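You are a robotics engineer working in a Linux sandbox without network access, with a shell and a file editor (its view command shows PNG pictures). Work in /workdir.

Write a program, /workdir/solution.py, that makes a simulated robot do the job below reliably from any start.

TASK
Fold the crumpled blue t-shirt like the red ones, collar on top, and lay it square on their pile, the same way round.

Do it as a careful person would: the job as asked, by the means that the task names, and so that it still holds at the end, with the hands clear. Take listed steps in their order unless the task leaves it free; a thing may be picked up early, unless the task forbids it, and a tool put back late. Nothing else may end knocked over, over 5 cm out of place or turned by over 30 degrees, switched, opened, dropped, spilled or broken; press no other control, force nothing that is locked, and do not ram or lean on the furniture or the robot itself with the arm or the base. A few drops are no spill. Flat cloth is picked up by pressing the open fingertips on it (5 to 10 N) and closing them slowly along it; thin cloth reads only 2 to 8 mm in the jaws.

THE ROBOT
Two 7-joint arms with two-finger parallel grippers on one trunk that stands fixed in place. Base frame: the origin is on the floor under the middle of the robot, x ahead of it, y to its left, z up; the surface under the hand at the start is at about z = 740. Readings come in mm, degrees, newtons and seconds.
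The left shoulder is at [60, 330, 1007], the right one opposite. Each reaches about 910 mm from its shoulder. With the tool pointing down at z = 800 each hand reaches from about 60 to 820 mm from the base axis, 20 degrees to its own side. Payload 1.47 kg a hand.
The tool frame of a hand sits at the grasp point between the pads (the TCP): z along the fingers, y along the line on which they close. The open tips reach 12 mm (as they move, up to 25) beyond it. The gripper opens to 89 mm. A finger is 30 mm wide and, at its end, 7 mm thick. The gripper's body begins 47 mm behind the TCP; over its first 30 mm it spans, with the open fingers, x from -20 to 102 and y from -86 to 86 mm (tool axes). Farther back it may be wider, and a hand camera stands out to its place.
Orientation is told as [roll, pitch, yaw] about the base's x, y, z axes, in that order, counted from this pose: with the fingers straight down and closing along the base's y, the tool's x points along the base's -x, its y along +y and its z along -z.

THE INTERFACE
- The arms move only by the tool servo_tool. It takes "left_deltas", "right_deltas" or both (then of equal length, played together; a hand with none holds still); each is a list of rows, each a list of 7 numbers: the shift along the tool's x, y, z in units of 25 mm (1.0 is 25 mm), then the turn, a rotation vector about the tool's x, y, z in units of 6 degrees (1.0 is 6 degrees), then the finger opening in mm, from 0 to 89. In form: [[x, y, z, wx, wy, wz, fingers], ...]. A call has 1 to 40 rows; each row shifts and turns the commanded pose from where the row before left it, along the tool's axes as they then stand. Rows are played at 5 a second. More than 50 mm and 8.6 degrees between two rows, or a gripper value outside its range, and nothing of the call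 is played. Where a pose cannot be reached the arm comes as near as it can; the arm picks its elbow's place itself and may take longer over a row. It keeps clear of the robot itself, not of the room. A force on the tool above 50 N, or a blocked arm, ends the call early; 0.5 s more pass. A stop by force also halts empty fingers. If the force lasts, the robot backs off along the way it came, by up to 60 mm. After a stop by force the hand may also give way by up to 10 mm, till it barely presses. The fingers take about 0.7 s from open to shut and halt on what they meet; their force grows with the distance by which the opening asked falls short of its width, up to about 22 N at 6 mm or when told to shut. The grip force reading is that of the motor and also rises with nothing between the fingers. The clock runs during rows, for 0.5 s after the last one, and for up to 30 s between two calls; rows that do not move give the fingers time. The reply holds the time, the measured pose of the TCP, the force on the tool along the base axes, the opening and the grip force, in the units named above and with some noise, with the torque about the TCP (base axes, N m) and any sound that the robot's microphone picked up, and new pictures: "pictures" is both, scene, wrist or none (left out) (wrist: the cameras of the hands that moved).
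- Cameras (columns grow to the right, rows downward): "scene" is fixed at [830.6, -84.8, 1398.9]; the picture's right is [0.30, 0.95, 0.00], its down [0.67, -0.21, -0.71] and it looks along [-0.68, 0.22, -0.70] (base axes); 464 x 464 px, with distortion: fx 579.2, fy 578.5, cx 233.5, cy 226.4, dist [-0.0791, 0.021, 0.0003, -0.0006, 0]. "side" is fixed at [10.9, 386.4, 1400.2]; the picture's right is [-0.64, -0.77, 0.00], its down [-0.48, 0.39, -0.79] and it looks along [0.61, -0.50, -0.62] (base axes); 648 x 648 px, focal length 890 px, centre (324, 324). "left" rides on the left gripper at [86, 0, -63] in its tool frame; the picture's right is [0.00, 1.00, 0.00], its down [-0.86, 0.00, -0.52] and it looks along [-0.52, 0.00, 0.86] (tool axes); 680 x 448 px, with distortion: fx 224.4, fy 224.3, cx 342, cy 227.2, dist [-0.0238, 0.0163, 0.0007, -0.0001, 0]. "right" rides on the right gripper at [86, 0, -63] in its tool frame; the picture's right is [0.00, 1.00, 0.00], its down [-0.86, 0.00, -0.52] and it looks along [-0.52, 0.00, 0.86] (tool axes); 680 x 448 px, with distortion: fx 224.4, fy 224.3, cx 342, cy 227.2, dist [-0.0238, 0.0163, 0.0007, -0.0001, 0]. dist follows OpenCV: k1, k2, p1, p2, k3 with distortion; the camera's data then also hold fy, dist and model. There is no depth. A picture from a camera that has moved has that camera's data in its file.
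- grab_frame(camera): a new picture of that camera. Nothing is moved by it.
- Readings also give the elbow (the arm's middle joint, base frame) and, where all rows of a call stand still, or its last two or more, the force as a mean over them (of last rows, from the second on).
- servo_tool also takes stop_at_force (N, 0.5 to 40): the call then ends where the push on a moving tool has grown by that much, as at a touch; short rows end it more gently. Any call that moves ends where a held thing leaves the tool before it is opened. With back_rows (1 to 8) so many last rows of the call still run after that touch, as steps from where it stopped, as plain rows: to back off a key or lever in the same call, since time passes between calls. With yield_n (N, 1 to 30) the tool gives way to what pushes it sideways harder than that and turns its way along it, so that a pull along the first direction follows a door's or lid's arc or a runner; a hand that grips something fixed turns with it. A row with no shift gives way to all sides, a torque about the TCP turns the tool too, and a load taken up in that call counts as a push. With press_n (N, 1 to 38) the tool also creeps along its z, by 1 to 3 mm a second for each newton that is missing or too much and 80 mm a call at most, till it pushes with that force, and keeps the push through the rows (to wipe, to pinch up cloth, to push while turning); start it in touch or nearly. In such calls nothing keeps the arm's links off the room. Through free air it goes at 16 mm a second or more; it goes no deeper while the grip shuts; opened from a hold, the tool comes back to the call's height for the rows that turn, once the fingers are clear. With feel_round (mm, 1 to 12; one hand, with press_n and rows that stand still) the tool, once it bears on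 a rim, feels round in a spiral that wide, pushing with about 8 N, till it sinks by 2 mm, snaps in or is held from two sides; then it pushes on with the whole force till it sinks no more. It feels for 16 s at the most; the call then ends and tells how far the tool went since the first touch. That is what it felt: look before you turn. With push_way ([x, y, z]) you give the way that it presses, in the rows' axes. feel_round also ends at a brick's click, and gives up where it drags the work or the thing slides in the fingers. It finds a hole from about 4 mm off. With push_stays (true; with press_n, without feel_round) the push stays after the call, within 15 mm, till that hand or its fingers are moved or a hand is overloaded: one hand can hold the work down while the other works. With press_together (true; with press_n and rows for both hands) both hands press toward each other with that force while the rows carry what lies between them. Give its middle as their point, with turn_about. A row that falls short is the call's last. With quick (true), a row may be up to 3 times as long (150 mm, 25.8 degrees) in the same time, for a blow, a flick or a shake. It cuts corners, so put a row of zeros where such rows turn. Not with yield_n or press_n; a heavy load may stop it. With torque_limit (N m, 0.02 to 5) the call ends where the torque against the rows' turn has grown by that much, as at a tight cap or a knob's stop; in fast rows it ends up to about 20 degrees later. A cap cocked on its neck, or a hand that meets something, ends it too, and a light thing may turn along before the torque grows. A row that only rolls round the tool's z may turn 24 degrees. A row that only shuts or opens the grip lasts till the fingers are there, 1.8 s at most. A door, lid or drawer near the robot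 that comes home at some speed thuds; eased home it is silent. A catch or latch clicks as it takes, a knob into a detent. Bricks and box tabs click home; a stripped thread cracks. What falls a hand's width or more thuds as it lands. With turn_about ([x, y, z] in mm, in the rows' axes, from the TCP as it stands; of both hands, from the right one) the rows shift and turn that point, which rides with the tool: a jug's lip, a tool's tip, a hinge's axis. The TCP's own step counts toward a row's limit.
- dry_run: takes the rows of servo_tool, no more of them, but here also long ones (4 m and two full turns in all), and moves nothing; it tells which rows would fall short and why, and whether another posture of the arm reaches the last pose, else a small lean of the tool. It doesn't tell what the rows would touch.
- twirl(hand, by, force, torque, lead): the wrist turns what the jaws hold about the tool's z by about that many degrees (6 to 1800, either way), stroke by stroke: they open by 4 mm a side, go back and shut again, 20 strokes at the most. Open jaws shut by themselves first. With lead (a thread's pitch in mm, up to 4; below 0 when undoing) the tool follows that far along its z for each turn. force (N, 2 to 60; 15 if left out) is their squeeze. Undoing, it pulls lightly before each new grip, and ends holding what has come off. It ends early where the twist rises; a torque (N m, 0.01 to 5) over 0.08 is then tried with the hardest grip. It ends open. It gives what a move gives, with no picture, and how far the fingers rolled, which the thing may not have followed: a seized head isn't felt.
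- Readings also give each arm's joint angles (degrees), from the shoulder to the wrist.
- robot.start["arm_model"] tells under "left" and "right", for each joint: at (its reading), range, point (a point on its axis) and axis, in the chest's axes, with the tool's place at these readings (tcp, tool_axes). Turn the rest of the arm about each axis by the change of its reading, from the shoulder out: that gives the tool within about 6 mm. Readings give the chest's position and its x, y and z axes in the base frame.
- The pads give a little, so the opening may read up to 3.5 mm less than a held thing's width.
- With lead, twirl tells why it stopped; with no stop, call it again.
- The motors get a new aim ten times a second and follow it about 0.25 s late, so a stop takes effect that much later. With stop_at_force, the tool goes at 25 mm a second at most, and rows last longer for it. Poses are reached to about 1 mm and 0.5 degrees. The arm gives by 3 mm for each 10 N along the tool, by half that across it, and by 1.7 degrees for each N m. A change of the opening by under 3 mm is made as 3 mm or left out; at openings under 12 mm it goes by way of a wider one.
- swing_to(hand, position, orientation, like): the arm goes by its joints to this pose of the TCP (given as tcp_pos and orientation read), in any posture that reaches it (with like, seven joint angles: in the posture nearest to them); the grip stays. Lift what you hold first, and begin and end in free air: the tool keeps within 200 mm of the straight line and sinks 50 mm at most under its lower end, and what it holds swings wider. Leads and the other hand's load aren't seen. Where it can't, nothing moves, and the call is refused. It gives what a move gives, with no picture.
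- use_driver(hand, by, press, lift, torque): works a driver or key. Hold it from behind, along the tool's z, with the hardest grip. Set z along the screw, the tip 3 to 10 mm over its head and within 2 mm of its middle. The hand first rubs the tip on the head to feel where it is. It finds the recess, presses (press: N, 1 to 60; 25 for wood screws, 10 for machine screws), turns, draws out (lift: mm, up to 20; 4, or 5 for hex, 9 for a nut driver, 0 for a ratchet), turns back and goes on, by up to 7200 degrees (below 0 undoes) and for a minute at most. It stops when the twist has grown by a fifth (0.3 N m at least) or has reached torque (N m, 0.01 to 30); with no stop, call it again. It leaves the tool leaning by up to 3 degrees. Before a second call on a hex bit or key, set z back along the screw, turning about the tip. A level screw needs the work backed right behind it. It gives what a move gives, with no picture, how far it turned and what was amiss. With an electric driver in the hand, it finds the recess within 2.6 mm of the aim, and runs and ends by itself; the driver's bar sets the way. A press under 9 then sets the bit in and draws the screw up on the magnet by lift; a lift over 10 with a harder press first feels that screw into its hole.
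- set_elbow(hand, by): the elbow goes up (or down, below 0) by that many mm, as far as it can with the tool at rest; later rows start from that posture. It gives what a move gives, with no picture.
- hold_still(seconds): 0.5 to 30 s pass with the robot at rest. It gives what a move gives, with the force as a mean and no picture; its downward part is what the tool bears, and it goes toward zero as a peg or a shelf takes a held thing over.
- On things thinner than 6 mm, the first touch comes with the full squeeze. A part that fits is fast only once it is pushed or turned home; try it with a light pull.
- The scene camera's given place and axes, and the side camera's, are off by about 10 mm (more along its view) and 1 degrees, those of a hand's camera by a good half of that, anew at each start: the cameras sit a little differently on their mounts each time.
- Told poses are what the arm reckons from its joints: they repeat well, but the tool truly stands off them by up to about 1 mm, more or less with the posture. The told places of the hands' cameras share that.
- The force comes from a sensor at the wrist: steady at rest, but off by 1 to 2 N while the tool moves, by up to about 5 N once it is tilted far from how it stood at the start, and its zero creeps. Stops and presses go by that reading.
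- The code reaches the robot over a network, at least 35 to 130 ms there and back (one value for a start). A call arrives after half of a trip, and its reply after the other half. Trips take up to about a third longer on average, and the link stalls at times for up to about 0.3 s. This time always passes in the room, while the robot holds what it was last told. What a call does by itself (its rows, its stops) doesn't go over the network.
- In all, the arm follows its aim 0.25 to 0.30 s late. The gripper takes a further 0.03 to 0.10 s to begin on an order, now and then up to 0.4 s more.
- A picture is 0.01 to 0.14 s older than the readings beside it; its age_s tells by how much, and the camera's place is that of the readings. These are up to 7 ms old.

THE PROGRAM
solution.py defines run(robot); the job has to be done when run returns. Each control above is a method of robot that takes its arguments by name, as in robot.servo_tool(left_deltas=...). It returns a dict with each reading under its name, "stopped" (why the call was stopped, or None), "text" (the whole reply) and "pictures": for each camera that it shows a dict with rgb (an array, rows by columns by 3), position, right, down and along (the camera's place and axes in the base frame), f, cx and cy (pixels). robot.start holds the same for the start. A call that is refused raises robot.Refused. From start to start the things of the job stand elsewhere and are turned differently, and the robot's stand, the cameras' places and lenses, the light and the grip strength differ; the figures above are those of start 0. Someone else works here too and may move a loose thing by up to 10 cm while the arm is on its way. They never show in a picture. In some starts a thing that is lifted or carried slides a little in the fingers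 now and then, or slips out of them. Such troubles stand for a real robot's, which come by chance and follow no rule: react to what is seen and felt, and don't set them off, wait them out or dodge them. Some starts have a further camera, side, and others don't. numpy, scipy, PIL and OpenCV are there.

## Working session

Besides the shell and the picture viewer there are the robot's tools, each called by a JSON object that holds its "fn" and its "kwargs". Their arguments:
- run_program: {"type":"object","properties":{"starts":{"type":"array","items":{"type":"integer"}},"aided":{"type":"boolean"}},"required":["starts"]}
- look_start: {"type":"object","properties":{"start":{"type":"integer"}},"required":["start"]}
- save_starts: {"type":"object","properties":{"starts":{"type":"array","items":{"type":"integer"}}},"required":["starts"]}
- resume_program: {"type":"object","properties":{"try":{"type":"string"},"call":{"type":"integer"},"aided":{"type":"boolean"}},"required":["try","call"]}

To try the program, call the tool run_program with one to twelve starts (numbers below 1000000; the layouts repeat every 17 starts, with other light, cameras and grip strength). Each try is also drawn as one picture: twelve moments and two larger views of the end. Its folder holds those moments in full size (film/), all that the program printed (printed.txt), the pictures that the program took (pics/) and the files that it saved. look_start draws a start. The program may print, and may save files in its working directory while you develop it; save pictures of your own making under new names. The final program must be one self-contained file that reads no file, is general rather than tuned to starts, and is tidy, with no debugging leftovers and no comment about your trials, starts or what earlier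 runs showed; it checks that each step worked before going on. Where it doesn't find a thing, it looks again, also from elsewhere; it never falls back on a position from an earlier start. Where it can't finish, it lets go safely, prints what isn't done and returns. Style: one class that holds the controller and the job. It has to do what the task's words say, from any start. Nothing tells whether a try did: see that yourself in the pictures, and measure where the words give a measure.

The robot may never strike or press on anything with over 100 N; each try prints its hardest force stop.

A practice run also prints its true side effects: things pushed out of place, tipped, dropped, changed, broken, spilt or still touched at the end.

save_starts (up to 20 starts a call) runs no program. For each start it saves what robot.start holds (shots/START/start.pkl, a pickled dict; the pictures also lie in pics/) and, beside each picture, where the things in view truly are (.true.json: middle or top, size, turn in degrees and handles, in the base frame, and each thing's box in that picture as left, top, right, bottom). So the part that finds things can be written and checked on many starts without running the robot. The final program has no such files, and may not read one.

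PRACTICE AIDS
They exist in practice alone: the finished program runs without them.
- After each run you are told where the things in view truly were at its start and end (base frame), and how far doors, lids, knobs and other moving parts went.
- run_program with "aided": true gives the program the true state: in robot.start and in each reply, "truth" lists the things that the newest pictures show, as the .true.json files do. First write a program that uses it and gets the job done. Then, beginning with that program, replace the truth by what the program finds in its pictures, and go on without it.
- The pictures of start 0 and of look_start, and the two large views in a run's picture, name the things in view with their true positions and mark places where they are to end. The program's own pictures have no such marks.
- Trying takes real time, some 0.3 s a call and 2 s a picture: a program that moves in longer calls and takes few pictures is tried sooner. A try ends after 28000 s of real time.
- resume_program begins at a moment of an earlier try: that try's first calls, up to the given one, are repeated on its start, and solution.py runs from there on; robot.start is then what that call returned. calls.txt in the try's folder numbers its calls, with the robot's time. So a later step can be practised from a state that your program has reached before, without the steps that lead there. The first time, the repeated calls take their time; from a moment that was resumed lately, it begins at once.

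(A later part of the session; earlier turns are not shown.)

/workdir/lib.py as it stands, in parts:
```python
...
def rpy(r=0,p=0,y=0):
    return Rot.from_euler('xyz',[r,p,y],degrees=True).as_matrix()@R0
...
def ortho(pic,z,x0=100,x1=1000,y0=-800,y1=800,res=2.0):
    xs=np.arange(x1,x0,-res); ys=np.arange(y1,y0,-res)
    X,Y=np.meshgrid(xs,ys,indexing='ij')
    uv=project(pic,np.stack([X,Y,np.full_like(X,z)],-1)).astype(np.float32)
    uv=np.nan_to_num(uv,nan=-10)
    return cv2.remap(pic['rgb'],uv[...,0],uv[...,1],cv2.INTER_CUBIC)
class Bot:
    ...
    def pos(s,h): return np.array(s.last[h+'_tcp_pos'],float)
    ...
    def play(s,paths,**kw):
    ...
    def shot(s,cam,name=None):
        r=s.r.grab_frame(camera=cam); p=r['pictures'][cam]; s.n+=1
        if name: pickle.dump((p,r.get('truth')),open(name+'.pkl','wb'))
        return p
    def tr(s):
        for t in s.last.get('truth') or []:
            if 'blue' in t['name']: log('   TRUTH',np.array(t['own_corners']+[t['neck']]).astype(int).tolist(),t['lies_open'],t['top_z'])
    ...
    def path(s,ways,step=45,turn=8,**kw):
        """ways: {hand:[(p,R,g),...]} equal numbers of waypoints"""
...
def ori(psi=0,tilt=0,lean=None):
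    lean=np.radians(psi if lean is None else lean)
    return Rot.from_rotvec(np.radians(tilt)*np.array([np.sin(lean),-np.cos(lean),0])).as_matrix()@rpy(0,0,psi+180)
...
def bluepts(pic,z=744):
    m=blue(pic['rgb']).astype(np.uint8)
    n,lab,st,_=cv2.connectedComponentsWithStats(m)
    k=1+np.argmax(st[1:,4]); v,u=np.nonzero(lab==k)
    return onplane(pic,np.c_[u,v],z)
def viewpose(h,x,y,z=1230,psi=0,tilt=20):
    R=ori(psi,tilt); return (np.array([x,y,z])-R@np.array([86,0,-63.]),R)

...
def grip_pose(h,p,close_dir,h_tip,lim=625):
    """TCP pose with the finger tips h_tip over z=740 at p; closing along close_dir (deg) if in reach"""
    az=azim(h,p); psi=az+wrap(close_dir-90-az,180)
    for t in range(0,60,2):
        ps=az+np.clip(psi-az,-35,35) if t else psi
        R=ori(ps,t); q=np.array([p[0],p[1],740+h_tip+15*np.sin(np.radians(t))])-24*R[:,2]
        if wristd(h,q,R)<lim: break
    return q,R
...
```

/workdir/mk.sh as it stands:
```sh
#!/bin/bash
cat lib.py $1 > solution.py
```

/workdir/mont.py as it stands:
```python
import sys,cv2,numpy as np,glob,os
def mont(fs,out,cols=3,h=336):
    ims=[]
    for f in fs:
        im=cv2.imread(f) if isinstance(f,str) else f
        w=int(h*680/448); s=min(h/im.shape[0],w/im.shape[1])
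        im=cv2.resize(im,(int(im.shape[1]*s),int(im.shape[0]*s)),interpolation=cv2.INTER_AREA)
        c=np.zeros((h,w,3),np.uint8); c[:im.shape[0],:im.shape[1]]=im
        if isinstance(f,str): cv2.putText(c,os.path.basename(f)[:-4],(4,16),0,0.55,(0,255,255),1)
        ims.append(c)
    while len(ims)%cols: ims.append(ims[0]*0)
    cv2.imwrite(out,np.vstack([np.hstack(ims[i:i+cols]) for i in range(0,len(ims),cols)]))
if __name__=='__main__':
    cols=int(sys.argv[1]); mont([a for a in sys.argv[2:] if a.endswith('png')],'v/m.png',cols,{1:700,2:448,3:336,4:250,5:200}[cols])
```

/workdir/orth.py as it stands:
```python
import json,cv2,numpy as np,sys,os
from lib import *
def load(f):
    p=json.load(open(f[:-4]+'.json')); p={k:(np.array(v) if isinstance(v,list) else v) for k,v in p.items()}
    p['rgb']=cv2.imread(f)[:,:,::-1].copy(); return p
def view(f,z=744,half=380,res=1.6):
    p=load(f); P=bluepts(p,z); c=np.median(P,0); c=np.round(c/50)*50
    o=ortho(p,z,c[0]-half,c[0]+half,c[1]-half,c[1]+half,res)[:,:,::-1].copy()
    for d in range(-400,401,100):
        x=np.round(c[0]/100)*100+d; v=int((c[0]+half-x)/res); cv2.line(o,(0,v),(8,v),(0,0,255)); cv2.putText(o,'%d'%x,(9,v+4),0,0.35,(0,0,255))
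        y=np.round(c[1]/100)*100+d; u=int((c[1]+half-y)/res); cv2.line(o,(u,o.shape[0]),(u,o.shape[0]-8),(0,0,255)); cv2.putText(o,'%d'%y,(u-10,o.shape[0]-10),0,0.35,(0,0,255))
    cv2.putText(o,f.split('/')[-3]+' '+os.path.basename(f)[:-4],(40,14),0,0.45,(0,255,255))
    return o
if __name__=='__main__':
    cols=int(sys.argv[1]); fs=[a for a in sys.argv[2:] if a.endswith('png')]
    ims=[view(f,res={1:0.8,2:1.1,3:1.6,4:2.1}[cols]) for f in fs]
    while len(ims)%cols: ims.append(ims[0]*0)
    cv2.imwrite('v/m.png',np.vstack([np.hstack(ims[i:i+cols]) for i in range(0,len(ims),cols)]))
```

{"fn": "run_program", "kwargs": {"starts": [0,1,2,5,8,11,15,16], "aided": true}}

```text
start 0: the program ran to its end; ended at 52 s after 18 calls; force stops 0; side effects: none; picture: runs/005_start0/film.png
truly, at the start (base frame, mm): blue t-shirt middle [519.0, 114.0, 766.0], its own corners (two of the hem, then the upper outer ends) [[538.0, 111.0, 741.0], [496.0, 162.0, 741.0], [469.0, 195.0, 745.0], [595.0, 51.0, 741.0]], the middle of its top edge [503.0, 228.0, 741.0], 24% lying open; folded red t-shirt middle [425.0, -295.0, 771.0], turned -89.0 degrees; folded red t-shirt middle [435.0, -290.0, 750.0], turned -91.0 degrees
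truly, at the end (base frame, mm): blue t-shirt middle [524.0, 76.0, 747.0], its own corners (two of the hem, then the upper outer ends) [[693.0, -76.0, 743.0], [718.0, 200.0, 754.0], [433.0, 250.0, 741.0], [443.0, -122.0, 741.0]], the middle of its top edge [368.0, 82.0, 742.0], 79% lying open; folded red t-shirt middle [425.0, -295.0, 771.0], turned -89.0 degrees; folded red t-shirt middle [435.0, -290.0, 750.0], turned -91.0 degrees

start 1: the program ran to its end; ended at 61 s after 19 calls; force stops 0; side effects: none; picture: runs/005_start1/film.png
truly, at the start (base frame, mm): blue t-shirt middle [622.0, 49.0, 766.0], its own corners (two of the hem, then the upper outer ends) [[637.0, 37.0, 741.0], [624.0, 102.0, 741.0], [616.0, 143.0, 745.0], [660.0, -43.0, 741.0]], the middle of its top edge [660.0, 157.0, 741.0], 24% lying open; folded red t-shirt middle [525.0, -344.0, 771.0], turned -89.0 degrees; folded red t-shirt middle [535.0, -340.0, 750.0], turned -91.0 degrees
truly, at the end (base frame, mm): blue t-shirt middle [574.0, 28.0, 747.0], its own corners (two of the hem, then the upper outer ends) [[790.0, -47.0, 751.0], [754.0, 108.0, 742.0], [498.0, 205.0, 741.0], [512.0, -157.0, 741.0]], the middle of its top edge [371.0, 23.0, 742.0], 78% lying open; folded red t-shirt middle [525.0, -344.0, 771.0], turned -89.0 degrees; folded red t-shirt middle [535.0, -340.0, 750.0], turned -91.0 degrees

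start 2: the program ran to its end; ended at 32 s after 10 calls; force stops 0; side effects: none; picture: runs/005_start2/film.png
truly, at the start (base frame, mm): blue t-shirt middle [490.0, -12.0, 766.0], its own corners (two of the hem, then the upper outer ends) [[507.0, -19.0, 741.0], [478.0, 41.0, 741.0], [460.0, 79.0, 745.0], [549.0, -91.0, 741.0]], the middle of its top edge [500.0, 103.0, 741.0], 24% lying open; folded red t-shirt middle [375.0, -345.0, 771.0], turned -89.0 degrees; folded red t-shirt middle [385.0, -340.0, 750.0], turned -91.0 degrees
truly, at the end (base frame, mm): blue t-shirt middle [453.0, -144.0, 757.0], its own corners (two of the hem, then the upper outer ends) [[521.0, -203.0, 757.0], [660.0, -114.0, 743.0], [522.0, -53.0, 746.0], [285.0, -136.0, 757.0]], the middle of its top edge [459.0, -75.0, 762.0], 34% lying open; folded red t-shirt middle [375.0, -345.0, 771.0], turned -89.0 degrees; folded red t-shirt middle [385.0, -340.0, 750.0], turned -91.0 degrees

start 5: the program ran to its end; ended at 40 s after 11 calls; force stops 0; side effects: none; picture: runs/005_start5/film.png
truly, at the start (base frame, mm): blue t-shirt middle [405.0, 157.0, 766.0], its own corners (two of the hem, then the upper outer ends) [[419.0, 144.0, 741.0], [411.0, 211.0, 741.0], [405.0, 252.0, 745.0], [436.0, 63.0, 741.0]], the middle of its top edge [451.0, 263.0, 741.0], 24% lying open; folded red t-shirt middle [425.0, -245.0, 771.0], turned -89.0 degrees; folded red t-shirt middle [435.0, -241.0, 750.0], turned -91.0 degrees
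truly, at the end (base frame, mm): blue t-shirt middle [437.0, 467.0, 757.0], its own corners (two of the hem, then the upper outer ends) [[597.0, 397.0, 742.0], [608.0, 506.0, 757.0], [439.0, 465.0, 784.0], [529.0, 496.0, 754.0]], the middle of its top edge [299.0, 412.0, 742.0], 30% lying open; folded red t-shirt middle [405.0, -255.0, 771.0], turned -90.0 degrees; folded red t-shirt middle [450.0, -251.0, 750.0], turned -94.0 degrees

start 8: the program ran to its end; ended at 62 s after 18 calls; force stops 0; side effects: none; picture: runs/005_start8/film.png
truly, at the start (base frame, mm): blue t-shirt middle [571.0, 84.0, 766.0], its own corners (two of the hem, then the upper outer ends) [[587.0, 73.0, 741.0], [568.0, 137.0, 741.0], [555.0, 177.0, 745.0], [617.0, -4.0, 741.0]], the middle of its top edge [599.0, 195.0, 741.0], 24% lying open; folded red t-shirt middle [475.0, -245.0, 771.0], turned -89.0 degrees; folded red t-shirt middle [485.0, -241.0, 750.0], turned -91.0 degrees
truly, at the end (base frame, mm): blue t-shirt middle [519.0, 135.0, 745.0], its own corners (two of the hem, then the upper outer ends) [[733.0, -9.0, 745.0], [727.0, 282.0, 742.0], [418.0, 353.0, 741.0], [403.0, -85.0, 745.0]], the middle of its top edge [352.0, 144.0, 741.0], 92% lying open; folded red t-shirt middle [475.0, -245.0, 771.0], turned -89.0 degrees; folded red t-shirt middle [485.0, -241.0, 750.0], turned -91.0 degrees

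start 11: the program ran to its end; ended at 60 s after 19 calls; force stops 0; side effects: none; picture: runs/005_start11/film.png
truly, at the start (base frame, mm): blue t-shirt middle [597.0, -15.0, 766.0], its own corners (two of the hem, then the upper outer ends) [[612.0, -26.0, 741.0], [595.0, 38.0, 741.0], [583.0, 79.0, 745.0], [641.0, -104.0, 741.0]], the middle of its top edge [627.0, 96.0, 741.0], 24% lying open; folded red t-shirt middle [575.0, -394.0, 771.0], turned -89.0 degrees; folded red t-shirt middle [585.0, -390.0, 750.0], turned -91.0 degrees
truly, at the end (base frame, mm): blue t-shirt middle [625.0, -8.0, 744.0], its own corners (two of the hem, then the upper outer ends) [[843.0, -146.0, 742.0], [836.0, 140.0, 746.0], [542.0, 186.0, 741.0], [512.0, -230.0, 742.0]], the middle of its top edge [425.0, -7.0, 742.0], 93% lying open; folded red t-shirt middle [575.0, -394.0, 771.0], turned -89.0 degrees; folded red t-shirt middle [585.0, -390.0, 750.0], turned -91.0 degrees

start 15: the program ran to its end; ended at 57 s after 19 calls; force stops 0; side effects: none; picture: runs/005_start15/film.png
truly, at the start (base frame, mm): blue t-shirt middle [468.0, 123.0, 766.0], its own corners (two of the hem, then the upper outer ends) [[487.0, 120.0, 741.0], [442.0, 169.0, 741.0], [413.0, 200.0, 745.0], [548.0, 64.0, 741.0]], the middle of its top edge [444.0, 235.0, 741.0], 24% lying open; folded red t-shirt middle [375.0, -295.0, 771.0], turned -89.0 degrees; folded red t-shirt middle [385.0, -291.0, 750.0], turned -91.0 degrees
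truly, at the end (base frame, mm): blue t-shirt middle [516.0, 69.0, 745.0], its own corners (two of the hem, then the upper outer ends) [[718.0, 204.0, 745.0], [666.0, -7.0, 741.0], [390.0, -79.0, 741.0], [405.0, 286.0, 753.0]], the middle of its top edge [324.0, 59.0, 742.0], 88% lying open; folded red t-shirt middle [375.0, -295.0, 771.0], turned -89.0 degrees; folded red t-shirt middle [385.0, -291.0, 750.0], turned -91.0 degrees

start 16: the program ran to its end; ended at 59 s after 18 calls; force stops 0; side effects: none; picture: runs/005_start16/film.png
truly, at the start (base frame, mm): blue t-shirt middle [457.0, -44.0, 766.0], its own corners (two of the hem, then the upper outer ends) [[474.0, -53.0, 741.0], [450.0, 9.0, 741.0], [434.0, 48.0, 745.0], [510.0, -128.0, 741.0]], the middle of its top edge [476.0, 69.0, 741.0], 24% lying open; folded red t-shirt middle [375.0, -395.0, 771.0], turned -89.0 degrees; folded red t-shirt middle [385.0, -390.0, 750.0], turned -91.0 degrees
truly, at the end (base frame, mm): blue t-shirt middle [502.0, -16.0, 745.0], its own corners (two of the hem, then the upper outer ends) [[714.0, 139.0, 742.0], [707.0, -142.0, 741.0], [375.0, -141.0, 754.0], [378.0, 198.0, 757.0]], the middle of its top edge [309.0, -40.0, 742.0], 90% lying open; folded red t-shirt middle [372.0, -408.0, 771.0], turned -75.0 degrees; folded red t-shirt middle [388.0, -393.0, 750.0], turned -83.0 degrees
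```

```bash
cd /workdir; for d in runs/005*; do echo $d $(stat -c %y $d/solution.py | cut -c12-19) $(grep "^[0-9]" $d/log.txt | tail -1 | cut -d' ' -f1-3); done; cat runs/005_start0/log.txt
```

```text
runs/005_start0 16:48:28 18 t=52.1 real=1106
runs/005_start1 16:48:28 19 t=60.6 real=1295
runs/005_start11 16:49:39 19 t=60.4 real=1279
runs/005_start15 16:48:25 19 t=57.1 real=1400
runs/005_start16 16:48:19 18 t=59.1 real=1430
runs/005_start2 16:49:35 10 t=32.3 real=610
runs/005_start5 16:48:28 11 t=40.0 real=927
runs/005_start8 16:48:28 18 t=61.7 real=1202
1 t=2.2 real=3 l 396,241,1041 o-0,-0,-180 F1,0,0 w88.9| r 379,-102,1077 o-0,-0,180 F0,0,-0 w88.9| 
2 t=3.3 real=9 l 519,153,1044 o0,20,180 F1,-0,1 w88.9| r 420,-250,1051 o-0,0,180 F0,1,0 w88.9| 
left [473.33909379 237.72979465] [-0.36043844  0.932783  ]
right [631.92635267  27.35486321] [ 0.76987935 -0.63818946]
3 t=4.9 real=12 l 481,221,853 o-0,1,111 F1,-0,0 w50.2| r 617,38,852 o0,0,140 F0,0,1 w50.2| 
4 t=6.3 real=46 l 479,221,777 o0,-0,111 F0,0,0 w50.2| r 618,39,776 o0,0,140 F0,0,-0 w50.2| 
5 t=13.6 real=288 l 481,222,767 o-0,0,111 F-1,0,6 w4.6| r 620,39,768 o-0,0,140 F-0,-0,6 w6.1| 
6 t=17.4 real=353 l 630,217,1196 o-10,9,119 F-1,-6,-0 w4.6| r 629,-48,1197 o12,18,-118 F1,7,-0 w6.1| 
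   TRUTH [[611, -47, 903], [636, 126, 852], [669, 169, 1035], [629, -49, 1157], [636, 206, 1160]] 0.11 1200.0
7 t=18.6 real=368 l 630,215,1197 o-10,9,118 F-1,-5,0 w4.6| r 629,-49,1197 o12,18,-118 F1,6,-0 w6.1| stopped in row 1 (right hand): the force on the tool changed by as muc
   TRUTH [[613, -52, 903], [636, 128, 850], [667, 171, 1033], [630, -49, 1158], [636, 204, 1161]] 0.11 1201.0
8 t=22.4 real=413 l 294,213,786 o-0,-0,121 F-0,-4,1 w4.6| r 295,-43,785 o0,0,-120 F1,4,-0 w6.1| 
   TRUTH [[525, -70, 745], [585, 131, 747], [415, 178, 764], [287, -48, 749], [296, 202, 754]] 0.5 789.0
9 t=23.9 real=427 l 294,212,786 o-0,0,121 F0,-0,0 w44.5| r 295,-43,785 o1,0,-120 F0,0,-0 w45.2| 
10 t=26.4 real=442 l 463,253,1106 o-0,22,180 F-0,0,0 w88.9| r 466,-86,1106 o0,22,180 F-0,0,-0 w88.5| 
   TRUTH [[524, -71, 744], [584, 131, 747], [414, 178, 764], [283, -53, 754], [298, 177, 762]] 0.56 786.0
11 t=29.2 real=444 l 565,121,854 o-0,0,-151 F0,-0,0 w50.2| r 513,-52,854 o-0,-0,-62 F0,0,0 w49.8| 
12 t=30.6 real=452 l 564,120,770 o0,0,-152 F0,-0,0 w50.2| r 513,-51,771 o-0,0,-61 F0,0,0 w49.8| 
13 t=37.3 real=728 l 565,120,769 o0,0,-152 F-1,0,7 w7.6| r 515,-50,768 o0,0,-62 F0,1,6 w4.2| 
14 t=41.7 real=896 l 352,194,1227 o0,-0,120 F0,-0,-0 w3.4| r 352,-24,1226 o-0,-0,-120 F0,0,-0 w4.2| 
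   TRUTH [[337, -48, 1214], [361, 175, 1211], [423, 216, 898], [375, -61, 892], [351, 123, 815]] 0.17 1222.0
15 t=44.0 real=965 l 351,224,1227 o0,-0,120 F0,-2,-0 w3.4| r 351,-54,1226 o-0,-0,-120 F-0,2,-0 w4.2| stopped in row 2 (right hand): the force on the tool changed by as muc
   TRUTH [[336, -78, 1214], [360, 206, 1211], [393, 277, 894], [363, -78, 895], [344, 114, 825]] 0.12 1222.0
16 t=48.8 real=1057 l 702,219,777 o-0,0,140 F0,-1,0 w3.4| r 699,-51,775 o1,2,-140 F0,1,0 w4.2| 
   TRUTH [[678, -68, 762], [717, 205, 761], [433, 250, 741], [443, -122, 741], [368, 82, 742]] 0.79 776.0
17 t=50.1 real=1075 l 702,220,776 o-0,0,140 F0,0,0 w44.8| r 699,-51,775 o1,2,-140 F0,0,-0 w45.2| 
18 t=52.1 real=1106 l 464,255,1109 o-0,22,180 F-0,0,-0 w88.9| r 463,-88,1109 o-1,22,180 F0,0,-0 w88.9| 
   TRUTH [[693, -76, 743], [718, 200, 754], [433, 250, 741], [443, -122, 741], [368, 82, 742]] 0.79 776.0
```

```bash
cd /workdir; L=""; for s in 0 1 8 11 15 16; do d=runs/005_start$s/pics; L="$L $(ls $d/*_left.png | sed -n 6p) $(ls $d/*_left.png | tail -1)"; done; python3 orth.py 4 $L; cp v/m.png v/a.png; for s in 2 5 16; do echo == $s; grep -v "^left\|^right" runs/005_start$s/log.txt | sed -n 3,14p | cut -c1-190; done
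```

```text
== 2
3 t=6.7 real=14 l 470,95,853 o-0,0,98 F0,0,0 w50.0| r 563,-110,854 o-0,-0,127 F0,0,0 w50.0| 
4 t=8.7 real=56 l 471,97,778 o0,-0,98 F0,-0,0 w50.0| r 561,-105,777 o0,0,127 F0,-0,0 w50.0| 
5 t=19.5 real=317 l 473,97,768 o-0,0,98 F0,0,6 w7.2| r 563,-105,768 o-0,0,127 F-1,-1,6 w5.9| 
6 t=23.7 real=368 l 631,173,1195 o-11,11,119 F-0,-4,-0 w6.5| r 630,-102,1197 o13,15,-118 F1,3,-0 w5.2| 
   TRUTH [[604, -145, 918], [645, 96, 834], [639, 157, 1015], [629, -118, 1162], [643, 129, 1155]] 0.12 1200.0
7 t=24.9 real=382 l 631,192,1196 o-11,11,119 F0,-0,0 w0.0| r 631,-121,1196 o13,15,-118 F0,-0,-0 w4.9| stopped in row 2 (left hand): the held thing left the tool; the comman
   TRUTH [[614, -265, 947], [667, -336, 805], [602, -295, 775], [630, -138, 1161], [648, -221, 979]] 0.16 1194.0
8 t=28.5 real=537 l 290,188,785 o-0,0,120 F0,-0,0 w0.0| r 290,-117,785 o0,0,-120 F0,-0,0 w4.9| 
   TRUTH [[521, -203, 757], [660, -114, 743], [522, -53, 746], [280, -138, 755], [458, -76, 762]] 0.33 788.0
9 t=29.7 real=566 l 291,188,786 o-0,0,120 F0,-0,-0 w44.8| r 290,-117,785 o0,0,-120 F0,0,0 w44.8| 
10 t=32.3 real=610 l 465,205,1107 o-0,22,-180 F0,-0,-0 w88.7| r 464,-135,1109 o0,22,-180 F0,-0,0 w88.7| 
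   TRUTH [[521, -203, 757], [660, -114, 743], [522, -53, 746], [285, -136, 757], [459, -75, 762]] 0.34 788.0
== 5
3 t=5.8 real=12 l 410,272,854 o0,0,-100 F-0,1,-0 w50.2| r 431,47,854 o-0,0,-72 F0,1,1 w50.2| 
4 t=7.8 real=69 l 409,271,778 o0,0,-100 F-0,0,0 w50.2| r 432,45,778 o0,0,-72 F-0,-0,0 w50.2| 
5 t=18.6 real=373 l 411,270,769 o1,0,-101 F1,0,6 w7.3| r 433,46,768 o0,0,-72 F-0,0,6 w7.3| 
6 t=23.3 real=427 l 615,274,1167 o-8,7,131 F0,0,-1 w4.3| r 614,-0,1169 o13,20,-114 F-1,-0,-0 w0.0| stopped in row 20 (right hand): the held thing left the tool; the comm
   TRUTH [[579, 312, 742], [610, 375, 791], [649, 269, 990], [625, 290, 870], [626, 252, 1117]] 0.11 1157.0
7 t=30.3 real=570 l 615,434,1167 o-8,7,131 F0,0,-1 w4.3| r 614,-160,1170 o13,20,-114 F-2,-0,-0 w0.0| 
   TRUTH [[571, 415, 742], [567, 517, 787], [655, 463, 986], [617, 484, 871], [631, 417, 1115]] 0.11 1157.0
8 t=32.5 real=652 l 630,427,1197 o-13,5,119 F1,-0,-2 w4.3| r 631,-157,1198 o11,12,-119 F0,-0,-3 w0.0| 
   TRUTH [[712, 426, 779], [737, 505, 842], [719, 462, 1035], [733, 511, 932], [643, 408, 1145]] 0.1 1187.0
9 t=36.2 real=817 l 292,428,786 o-0,0,120 F0,-0,0 w4.3| r 291,-157,787 o0,0,-120 F-0,0,3 w0.0| 
   TRUTH [[597, 397, 742], [609, 506, 758], [438, 463, 785], [529, 498, 758], [298, 409, 742]] 0.29 792.0
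10 t=38.1 real=884 l 293,428,786 o-0,-0,120 F-0,-0,0 w44.6| r 292,-158,787 o0,0,-120 F-0,-0,2 w45.2| 
== 16
3 t=6.1 real=14 l 447,67,853 o0,0,93 F0,-0,0 w50.1| r 521,-142,855 o-0,0,122 F0,0,-0 w50.1| 
4 t=8.1 real=82 l 448,68,779 o-0,-0,93 F0,-0,0 w50.1| r 520,-140,778 o0,0,122 F-0,-0,0 w50.1| 
5 t=15.8 real=339 l 450,68,767 o-1,0,94 F1,0,6 w7.2| r 521,-140,768 o-0,0,122 F-1,-1,6 w6.9| 
6 t=20.2 real=406 l 632,139,1195 o-12,13,119 F0,-0,0 w0.0| r 631,-138,1197 o12,13,-119 F0,-0,0 w6.0| stopped in row 18 (left hand): the held thing left the tool; the comma
   TRUTH [[742, -235, 948], [590, -453, 873], [579, -293, 774], [627, -157, 1165], [659, -248, 991]] 0.19 1196.0
7 t=27.3 real=525 l 632,300,1195 o-12,13,119 F0,-0,-0 w0.0| r 630,-298,1198 o12,13,-119 F0,0,-0 w6.0| 
   TRUTH [[647, -233, 932], [655, -393, 758], [554, -302, 753], [627, -316, 1165], [647, -324, 965]] 0.14 1196.0
8 t=31.0 real=718 l 290,295,785 o-0,-0,120 F0,-0,0 w0.0| r 290,-294,785 o0,0,-120 F1,0,1 w6.0| 
   TRUTH [[518, -181, 744], [670, -369, 751], [504, -274, 741], [285, -316, 758], [471, -281, 770]] 0.34 810.0
9 t=32.2 real=775 l 290,294,785 o-0,-0,120 F0,-0,0 w45.3| r 291,-294,785 o0,0,-120 F-1,0,0 w44.7| 
10 t=34.8 real=861 l 464,171,1110 o0,22,-180 F0,-0,-0 w88.8| r 465,-172,1108 o-0,22,180 F0,-0,0 w88.8| 
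   TRUTH [[515, -182, 744], [670, -369, 751], [504, -274, 741], [301, -318, 750], [474, -285, 768]] 0.35 811.0
```

View /workdir/v/a.png

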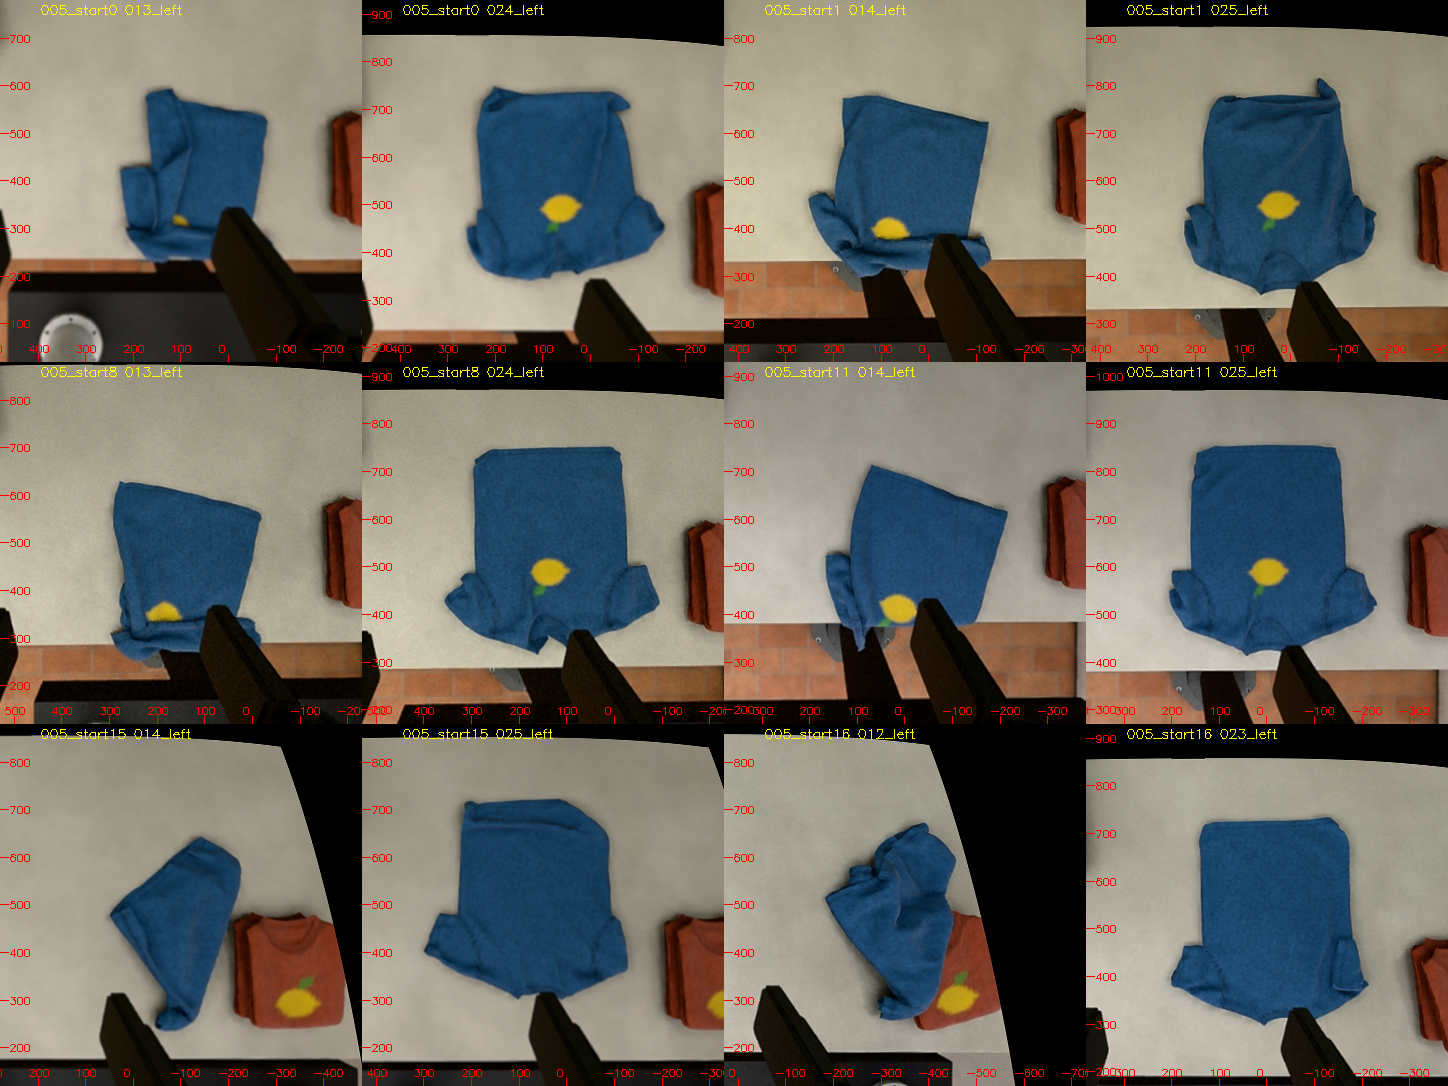

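```bash
cd /workdir; python3 - <<'E'
from orth import *
import glob
ims=[]
for f in ['runs/005_start16/pics/023_left.png','runs/005_start16/pics/023_right.png','runs/005_start8/pics/024_right.png','runs/005_start11/pics/025_right.png']:
    p=load(f); P=bluepts(p); c=np.round((P.min(0)+P.max(0))/20)*10; half=270; res=0.8
    o=ortho(p,743,c[0]-half,c[0]+half,c[1]-half,c[1]+half,res)[:,:,::-1].copy()
    o=np.clip(o.astype(float)*1.35,0,255).astype(np.uint8)
    for d in range(-300,301,50):
        x=np.round(c[0]/50)*50+d; v=int((c[0]+half-x)/res); cv2.putText(o,'%d'%x,(2,v+4),0,0.35,(0,0,255))
        y=np.round(c[1]/50)*50+d; u=int((c[1]+half-y)/res); cv2.putText(o,'%d'%y,(u-10,o.shape[0]-4),0,0.35,(0,0,255))
        for e in range(-300,301,50): cv2.circle(o,(int((c[1]+half-(np.round(c[1]/50)*50+e))/res),v),1,(0,0,255),-1)
    ims.append(o)
cv2.imwrite('v/a.png',np.vstack([np.hstack(ims[:2]),np.hstack(ims[2:])]))
E
cat runs/005_start16/calls.txt | tail -3
python3 - <<'E'
import pickle,cv2,numpy as np
from lib import *
for i in range(17):
    s=pickle.load(open(f'/workdir/shots/{i}/start.pkl','rb')); out=[]
    for h in('left','right'):
        p=s['pictures'][h]; R=rpy(*s[h+'_orientation']); t=np.array(s[h+'_tcp_pos'])
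        g=p['rgb'].max(2); m=(cv2.GaussianBlur(g,(3,3),0)<60).astype(np.uint8)
        r=[]
        for u0,u1 in((170,300),(390,520)):
            sub=m[240:330,u0:u1]; n,lab,st,_=cv2.connectedComponentsWithStats(sub); k=1+np.argmax(st[1:,4]); v,u=np.nonzero(lab==k)
            r+=[u[v<v.min()+5].mean()+u0,v.min()+240]
        out+=[np.round(R.T@(p['position']-t),1).tolist(),np.round(r,1).tolist(),p['cx'],p['cy']]
    print(i,*out)
E
```

```text
16 56.2 s servo_tool
17 57.5 s servo_tool
18 59.1 s servo_tool
0 [84.7, 0.5, -63.2] [227.0, 274.0, 468.0, 274.0] 342.0 227.2 [85.9, -0.2, -63.2] [229.5, 276.0, 460.1, 277.0] 342.0 227.2
1 [85.1, -1.0, -63.3] [206.5, 285.0, 454.6, 285.0] 342.0 227.2 [86.5, -0.3, -63.5] [225.7, 288.0, 457.6, 290.0] 342.0 227.2
2 [84.9, 0.6, -63.4] [244.7, 277.0, 459.2, 275.0] 342.0 227.2 [86.0, -0.2, -63.2] [229.3, 270.0, 435.9, 271.0] 342.0 227.2
3 [87.0, 0.8, -63.4] [248.3, 280.0, 478.0, 279.0] 342.0 227.2 [85.8, 0.0, -63.2] [245.6, 273.0, 444.1, 275.0] 342.0 227.2
4 [85.9, -1.7, -62.7] [253.5, 280.0, 444.7, 279.0] 342.0 227.2 [86.6, -0.1, -63.3] [212.0, 278.0, 434.9, 279.0] 342.0 227.2
5 [87.3, 0.0, -63.2] [243.9, 295.0, 456.2, 294.0] 342.0 227.2 [86.2, 0.3, -63.1] [222.6, 292.0, 448.3, 291.0] 342.0 227.2
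6 [86.2, -1.4, -63.1] [238.1, 274.0, 440.3, 273.0] 342.0 227.2 [86.5, 0.2, -63.3] [227.0, 276.0, 458.8, 278.0] 342.0 227.2
7 [87.1, 1.1, -63.7] [212.1, 285.0, 460.3, 283.0] 342.0 227.2 [86.0, 0.5, -63.2] [241.6, 281.0, 461.8, 281.0] 342.0 227.2
8 [85.0, -0.5, -63.1] [234.4, 274.0, 451.2, 272.0] 342.0 227.2 [86.1, -0.3, -63.1] [239.3, 280.0, 433.3, 279.0] 342.0 227.2
9 [86.3, -1.3, -63.2] [220.6, 277.0, 433.8, 277.0] 342.0 227.2 [86.8, 0.1, -63.0] [220.7, 279.0, 449.4, 278.0] 342.0 227.2
10 [85.8, 1.8, -63.2] [231.3, 281.0, 466.5, 280.0] 342.0 227.2 [85.6, -0.2, -63.2] [236.2, 271.0, 448.6, 270.0] 342.0 227.2
11 [86.5, 0.9, -63.6] [221.7, 286.0, 446.1, 286.0] 342.0 227.2 [85.7, -0.1, -63.2] [240.2, 277.0, 447.6, 276.0] 342.0 227.2
12 [86.3, -1.5, -63.3] [245.4, 294.0, 451.5, 292.0] 342.0 227.2 [86.7, 0.0, -63.1] [250.4, 286.0, 456.7, 286.0] 342.0 227.2
13 [86.1, 1.5, -63.6] [243.1, 273.0, 460.2, 272.0] 342.0 227.2 [85.8, 0.0, -63.3] [237.4, 279.0, 439.6, 281.0] 342.0 227.2
14 [87.2, 1.6, -63.4] [225.7, 271.0, 456.6, 272.0] 342.0 227.2 [85.9, 0.1, -62.6] [252.8, 271.0, 444.0, 271.0] 342.0 227.2
15 [87.4, -0.6, -63.3] [229.3, 289.0, 444.2, 288.0] 342.0 227.2 [86.3, 0.1, -63.3] [244.9, 289.0, 460.1, 292.0] 342.0 227.2
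16 [84.9, -0.2, -63.3] [247.6, 281.0, 452.1, 280.0] 342.0 227.2 [86.2, -0.0, -62.9] [230.1, 270.0, 461.6, 272.0] 342.0 227.2
```

View /workdir/v/a.png

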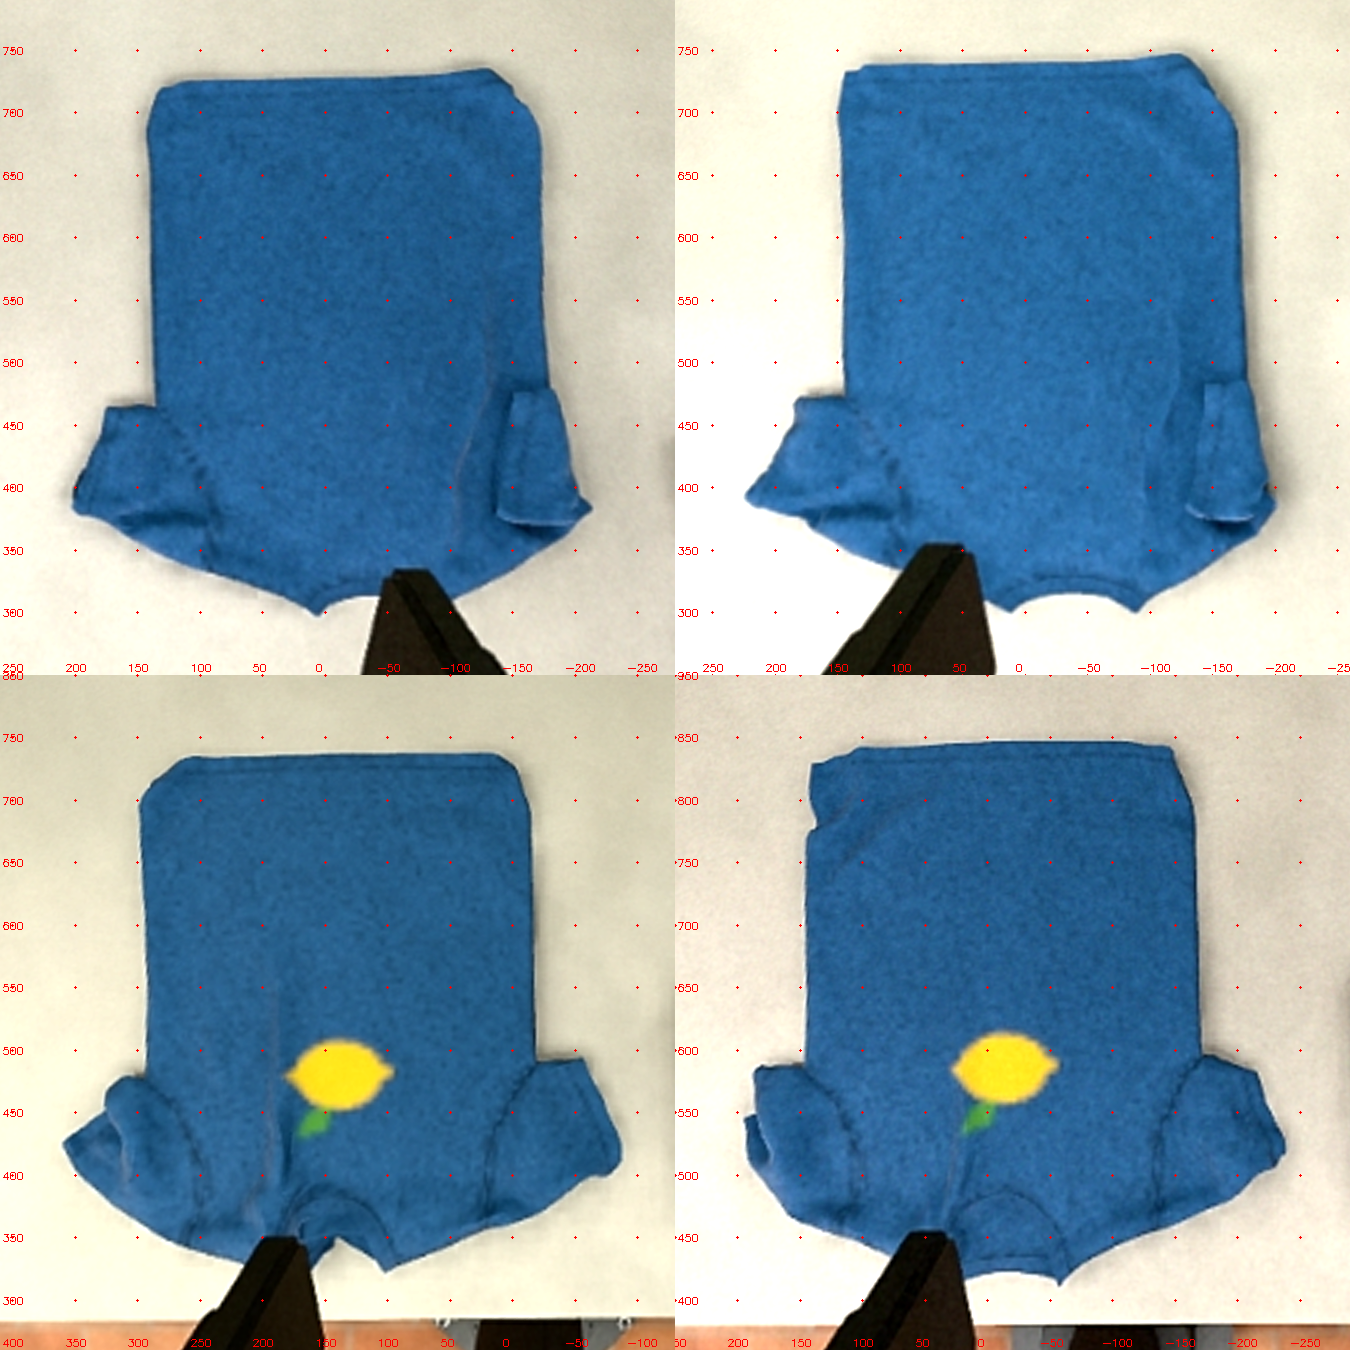

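```bash
cd /workdir; cat >> lib.py <<'E'
def unit(v): v=np.array(v,float); return v/np.linalg.norm(v)
def ang(v): return np.degrees(np.arctan2(v[1],v[0]))
def v3(p,z=0): return np.array([p[0],p[1],z],float)
def leaned(R,toward,deg):
    """wrist leans toward the horizontal direction given"""
    t=unit(toward[:2]); return Rot.from_rotvec(np.radians(deg)*np.array([-t[1],t[0],0])).as_matrix()@R
def attip(p,ht,R): return (v3(p,740+ht)-24.5*R[:,2],R)
def look(b,h,x,y,z=1270,others={}):
    w={h:[(b.pos(h)+[0,0,60],None),(*viewpose(h,x,y,z,0,14),89)]}
    for o,t in others.items(): w[o]=[(b.pos(o)+[0,0,60],None),t]
    b.path(w,step=120,turn=24,quick=True); b.shot(h); b.tr()
def park(h,yc): return (np.array([380,yc+(380 if h=='left' else -380),1000.]),ori(0),89)
E
cat > e5.py <<'E'
def side(b,h,edge,out,line_d,mode,lean=35,w=44,depth=34,htip=3):
    """edge: point on the cloth's edge; out: outward unit; line_d: distance from edge to the fold line"""
    edge=np.array(edge,float); out=unit(out)
    if mode=='u':
        c0=edge-out*(depth-w/2); c1=edge-out*depth; cd=ang(out)
    else:
        c0=c1=edge-out*18; cd=ang(out)+90
    held=(edge-c1)@out
    q,R=grip_pose(h,c0,cd,70)
    b.path({h:[(q,R,w),(*grip_pose(h,c0,cd,htip+10),w)]},step=100,turn=22,quick=True)
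    q0,R=grip_pose(h,c0,cd,htip); d=v3(c1-c0)
    b.play({h:[(q0,R,w)]*2+[(q0+d*min(1,(k+1)/4),R,w*max(0,1-k/4)) for k in range(5)]+[(q0+d,R,0)]},pictures='wrist')
    r=line_d-held; m=c1-out*r; R2=leaned(R,-out,lean); R1=leaned(R,-out,lean/2)
    b.path({h:[attip(c1-out*r*.35,8+r*.6,R),attip(m,10+r*.85,R1),attip(m-out*r*.7,14+r*.35,R2),attip(m-out*r,16,R2)]},step=25,pictures='wrist')
    o='left' if h=='right' else 'right'; b.shot(o)
    b.path({h:[(None,None,26),(None,None),(b.pos(h)-v3(out*35,-20),None),(b.pos(h)-v3(out*45,-80),R)]},step=30,pictures='wrist')
def run(robot):
    b=Bot(robot); yc=-25
    b.path({'right':[(*viewpose('right',520,-200,1150,-60,5),89)]},step=100,turn=22,quick=True)
    side(b,'left',[700,141],[0,1],63,'u')
    side(b,'left',[420,196],[0,1],196-(-36+92),'u')
    look(b,'left',520,yc+100,1200,{'right':park('right',yc)})
    side(b,'right',[680,-171],[0,-1],63,'v')
    side(b,'right',[420,-194],[0,-1],194-(36+92),'v')
    look(b,'right',520,yc,1270,{'left':park('left',yc)})
E
./mk.sh e5.py
```

```text
(no output)
```

{"fn": "resume_program", "kwargs": {"try": "005_start16", "call": 18, "aided": true}}

```text
start 16: the program ran to its end; ended at 106 s after 25 calls; force stops 0; side effects: none; picture: runs/006_start16/film.png
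truly, at the start (base frame, mm): blue t-shirt middle [457.0, -44.0, 766.0], its own corners (two of the hem, then the upper outer ends) [[474.0, -53.0, 741.0], [450.0, 9.0, 741.0], [434.0, 48.0, 745.0], [510.0, -128.0, 741.0]], the middle of its top edge [476.0, 69.0, 741.0], 24% lying open; folded red t-shirt middle [375.0, -395.0, 771.0], turned -89.0 degrees; folded red t-shirt middle [385.0, -390.0, 750.0], turned -91.0 degrees
truly, at the end (base frame, mm): blue t-shirt middle [515.0, -19.0, 749.0], its own corners (two of the hem, then the upper outer ends) [[715.0, 134.0, 742.0], [701.0, -105.0, 742.0], [410.0, -42.0, 771.0], [423.0, -35.0, 761.0]], the middle of its top edge [331.0, -55.0, 742.0], 60% lying open; folded red t-shirt middle [388.0, -393.0, 750.0], turned -83.0 degrees; folded red t-shirt middle [372.0, -408.0, 771.0], turned -75.0 degrees
```

```bash
cd /workdir; d=$(ls -d runs/* | tail -1); echo $d; cut -c1-170 $d/log.txt; ls $d/pics/*.png | xargs -n1 basename | tr '\n' ' '
```

```text
runs/006_start16
1 t=60.5 real=1 l 465,170,1110 o0,22,180 F0,-0,0 w88.5| r 481,-130,1084 o0,5,120 F-0,-0,0 w88.5| 
2 t=62.3 real=4 l 699,130,777 o0,-0,-180 F0,-0,-0 w44.4| r 481,-130,1084 o-0,5,120 F0,-0,0 w88.5| 
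3 t=65.2 real=25 l 700,107,768 o-0,0,180 F0,-1,2 w5.1| r 481,-130,1084 o-0,5,120 F0,-0,0 w88.5| 
4 t=67.6 real=59 l 700,70,797 o-18,0,-180 F0,-0,-0 w5.1| r 481,-130,1084 o-0,5,120 F0,-0,0 w88.5|  left hand out of reach, approached as far as the arm can: row 5 (row 5:
6 t=69.2 real=80 l 699,67,798 o-18,0,-180 F0,-0,-0 w26.1| r 481,-130,1084 o-0,5,120 F0,-0,0 w88.5|  left hand out of reach, approached as far as the arm can: row 3 (row 3
7 t=72.5 real=92 l 421,184,777 o-0,-0,180 F-0,-0,-0 w44.1| r 481,-130,1084 o-0,5,120 F0,-0,-0 w88.5| 
8 t=76.5 real=147 l 420,163,767 o0,0,-180 F0,-1,2 w3.9| r 481,-130,1084 o-0,5,120 F0,-0,-0 w88.5| 
9 t=79.1 real=185 l 420,12,839 o-26,0,180 F-0,0,-1 w3.9| r 481,-130,1084 o-0,5,120 F0,-0,0 w88.5|  left hand out of reach, approached as far as the arm can: row 10 (row 1
11 t=80.7 real=206 l 420,11,839 o-26,0,180 F0,0,-0 w26.1| r 481,-130,1084 o-0,5,120 F0,-0,-0 w88.5|  left hand out of reach, approached as far as the arm can: row 3 (row 
12 t=82.7 real=217 l 452,75,1118 o0,14,-180 F0,-0,-0 w88.8| r 380,-405,1000 o0,0,-180 F0,0,0 w88.5| 
   TRUTH [[711, 133, 742], [707, -142, 741], [375, -141, 754], [406, -39, 757], [311, -37, 742]] 0.75 771.0
14 t=84.7 real=224 l 452,76,1118 o0,14,-180 F-0,-0,0 w88.8| r 683,-152,781 o0,-0,-90 F0,0,2 w44.1| 
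15 t=88.8 real=276 l 452,75,1118 o0,14,180 F0,-0,0 w88.8| r 680,-154,768 o0,0,-90 F1,-0,5 w3.9| 
16 t=91.1 real=317 l 452,76,1118 o0,14,-180 F0,-0,0 w88.8| r 676,-77,793 o-0,-29,-90 F-0,-0,-0 w3.9|  right hand out of reach, approached as far as the arm can: row 8 (ro
18 t=92.6 real=333 l 452,75,1118 o0,14,180 F0,-0,0 w88.8| r 676,-75,794 o-0,-29,-90 F0,-0,0 w25.5|  right hand out of reach, approached as far as the arm can: row 3 (row 
19 t=95.0 real=352 l 452,75,1119 o0,14,180 F0,-0,0 w88.8| r 420,-178,777 o0,0,-90 F-0,0,0 w43.5| 
20 t=98.7 real=409 l 452,75,1119 o0,14,180 F0,-0,-0 w88.8| r 422,-175,769 o-0,0,-90 F-0,-0,5 w4.8| 
21 t=101.3 real=438 l 452,75,1119 o0,14,-180 F-0,-0,-0 w88.8| r 420,-66,776 o0,-35,-90 F-0,-2,8 w4.8| 
23 t=105.5 real=463 l 452,75,1119 o0,14,180 F0,-0,-0 w88.8| r 419,-26,827 o-0,-16,-90 F0,-0,-0 w25.5|  right hand out of reach, approached as far as the arm can: row 7 (r
24 t=106.3 real=465 l 451,73,1122 o0,14,180 F-2,-1,1 w88.8| r 421,-24,833 o0,-16,-90 F0,1,2 w79.2| stopped in row 2 (left hand): the arm was blocked (arm near the other  
   TRUTH [[715, 134, 742], [701, -105, 742], [410, -42, 771], [423, -35, 761], [331, -55, 742]] 0.6 795.0
026_left.png 026_right.png 029_left.png 031_left.png 032_right.png 033_left.png 036_left.png 037_left.png 039_right.png 040_left.png 042_left.png 045_right.png 046_right.png 048_left.png 049_right.png 051_right.png 053_right.png 054_left.png 055_right.png 058_right.png 
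```

```bash
cd /workdir; d=runs/006_start16; grep "reach\|blocked" $d/log.txt | cut -d'|' -f3 | cut -c1-250; p=$d/pics; python3 mont.py 3 $p/029_left.png $p/031_left.png $p/032_right.png $p/033_left.png $p/036_left.png $p/039_right.png $p/042_left.png $p/045_right.png $p/048_left.png $p/051_right.png $p/054_left.png $p/058_right.png
```

```text
  left hand out of reach, approached as far as the arm can: row 5 (row 5: the arm is stretched; short by 9.0 mm and 5.0 degrees)
  left hand out of reach, approached as far as the arm can: row 3 (row 3: the arm is stretched; short by 16.0 mm and 0.0 degrees)
  left hand out of reach, approached as far as the arm can: row 10 (row 10: the arm would meet the other arm; short by 5.0 mm and 1.0 degrees)
  left hand out of reach, approached as far as the arm can: row 3 (row 3: the arm would meet the other arm; short by 19.0 mm and 0.0 degrees)
  right hand out of reach, approached as far as the arm can: row 8 (row 8: the arm is stretched; short by 14.0 mm and 6.0 degrees)
  right hand out of reach, approached as far as the arm can: row 3 (row 3: the arm is stretched; short by 18.0 mm and 0.0 degrees)
  right hand out of reach, approached as far as the arm can: row 7 (row 7: the arm would meet the other arm; short by 4.0 mm and 2.0 degrees)
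 stopped in row 2 (left hand): the arm was blocked (arm near the other  left hand out of reach, approached as far as the arm can: row 2 (row 2: the arm would meet the other arm; short by 74.0 mm and 3.0 degrees) right hand out of reach, approached as
```

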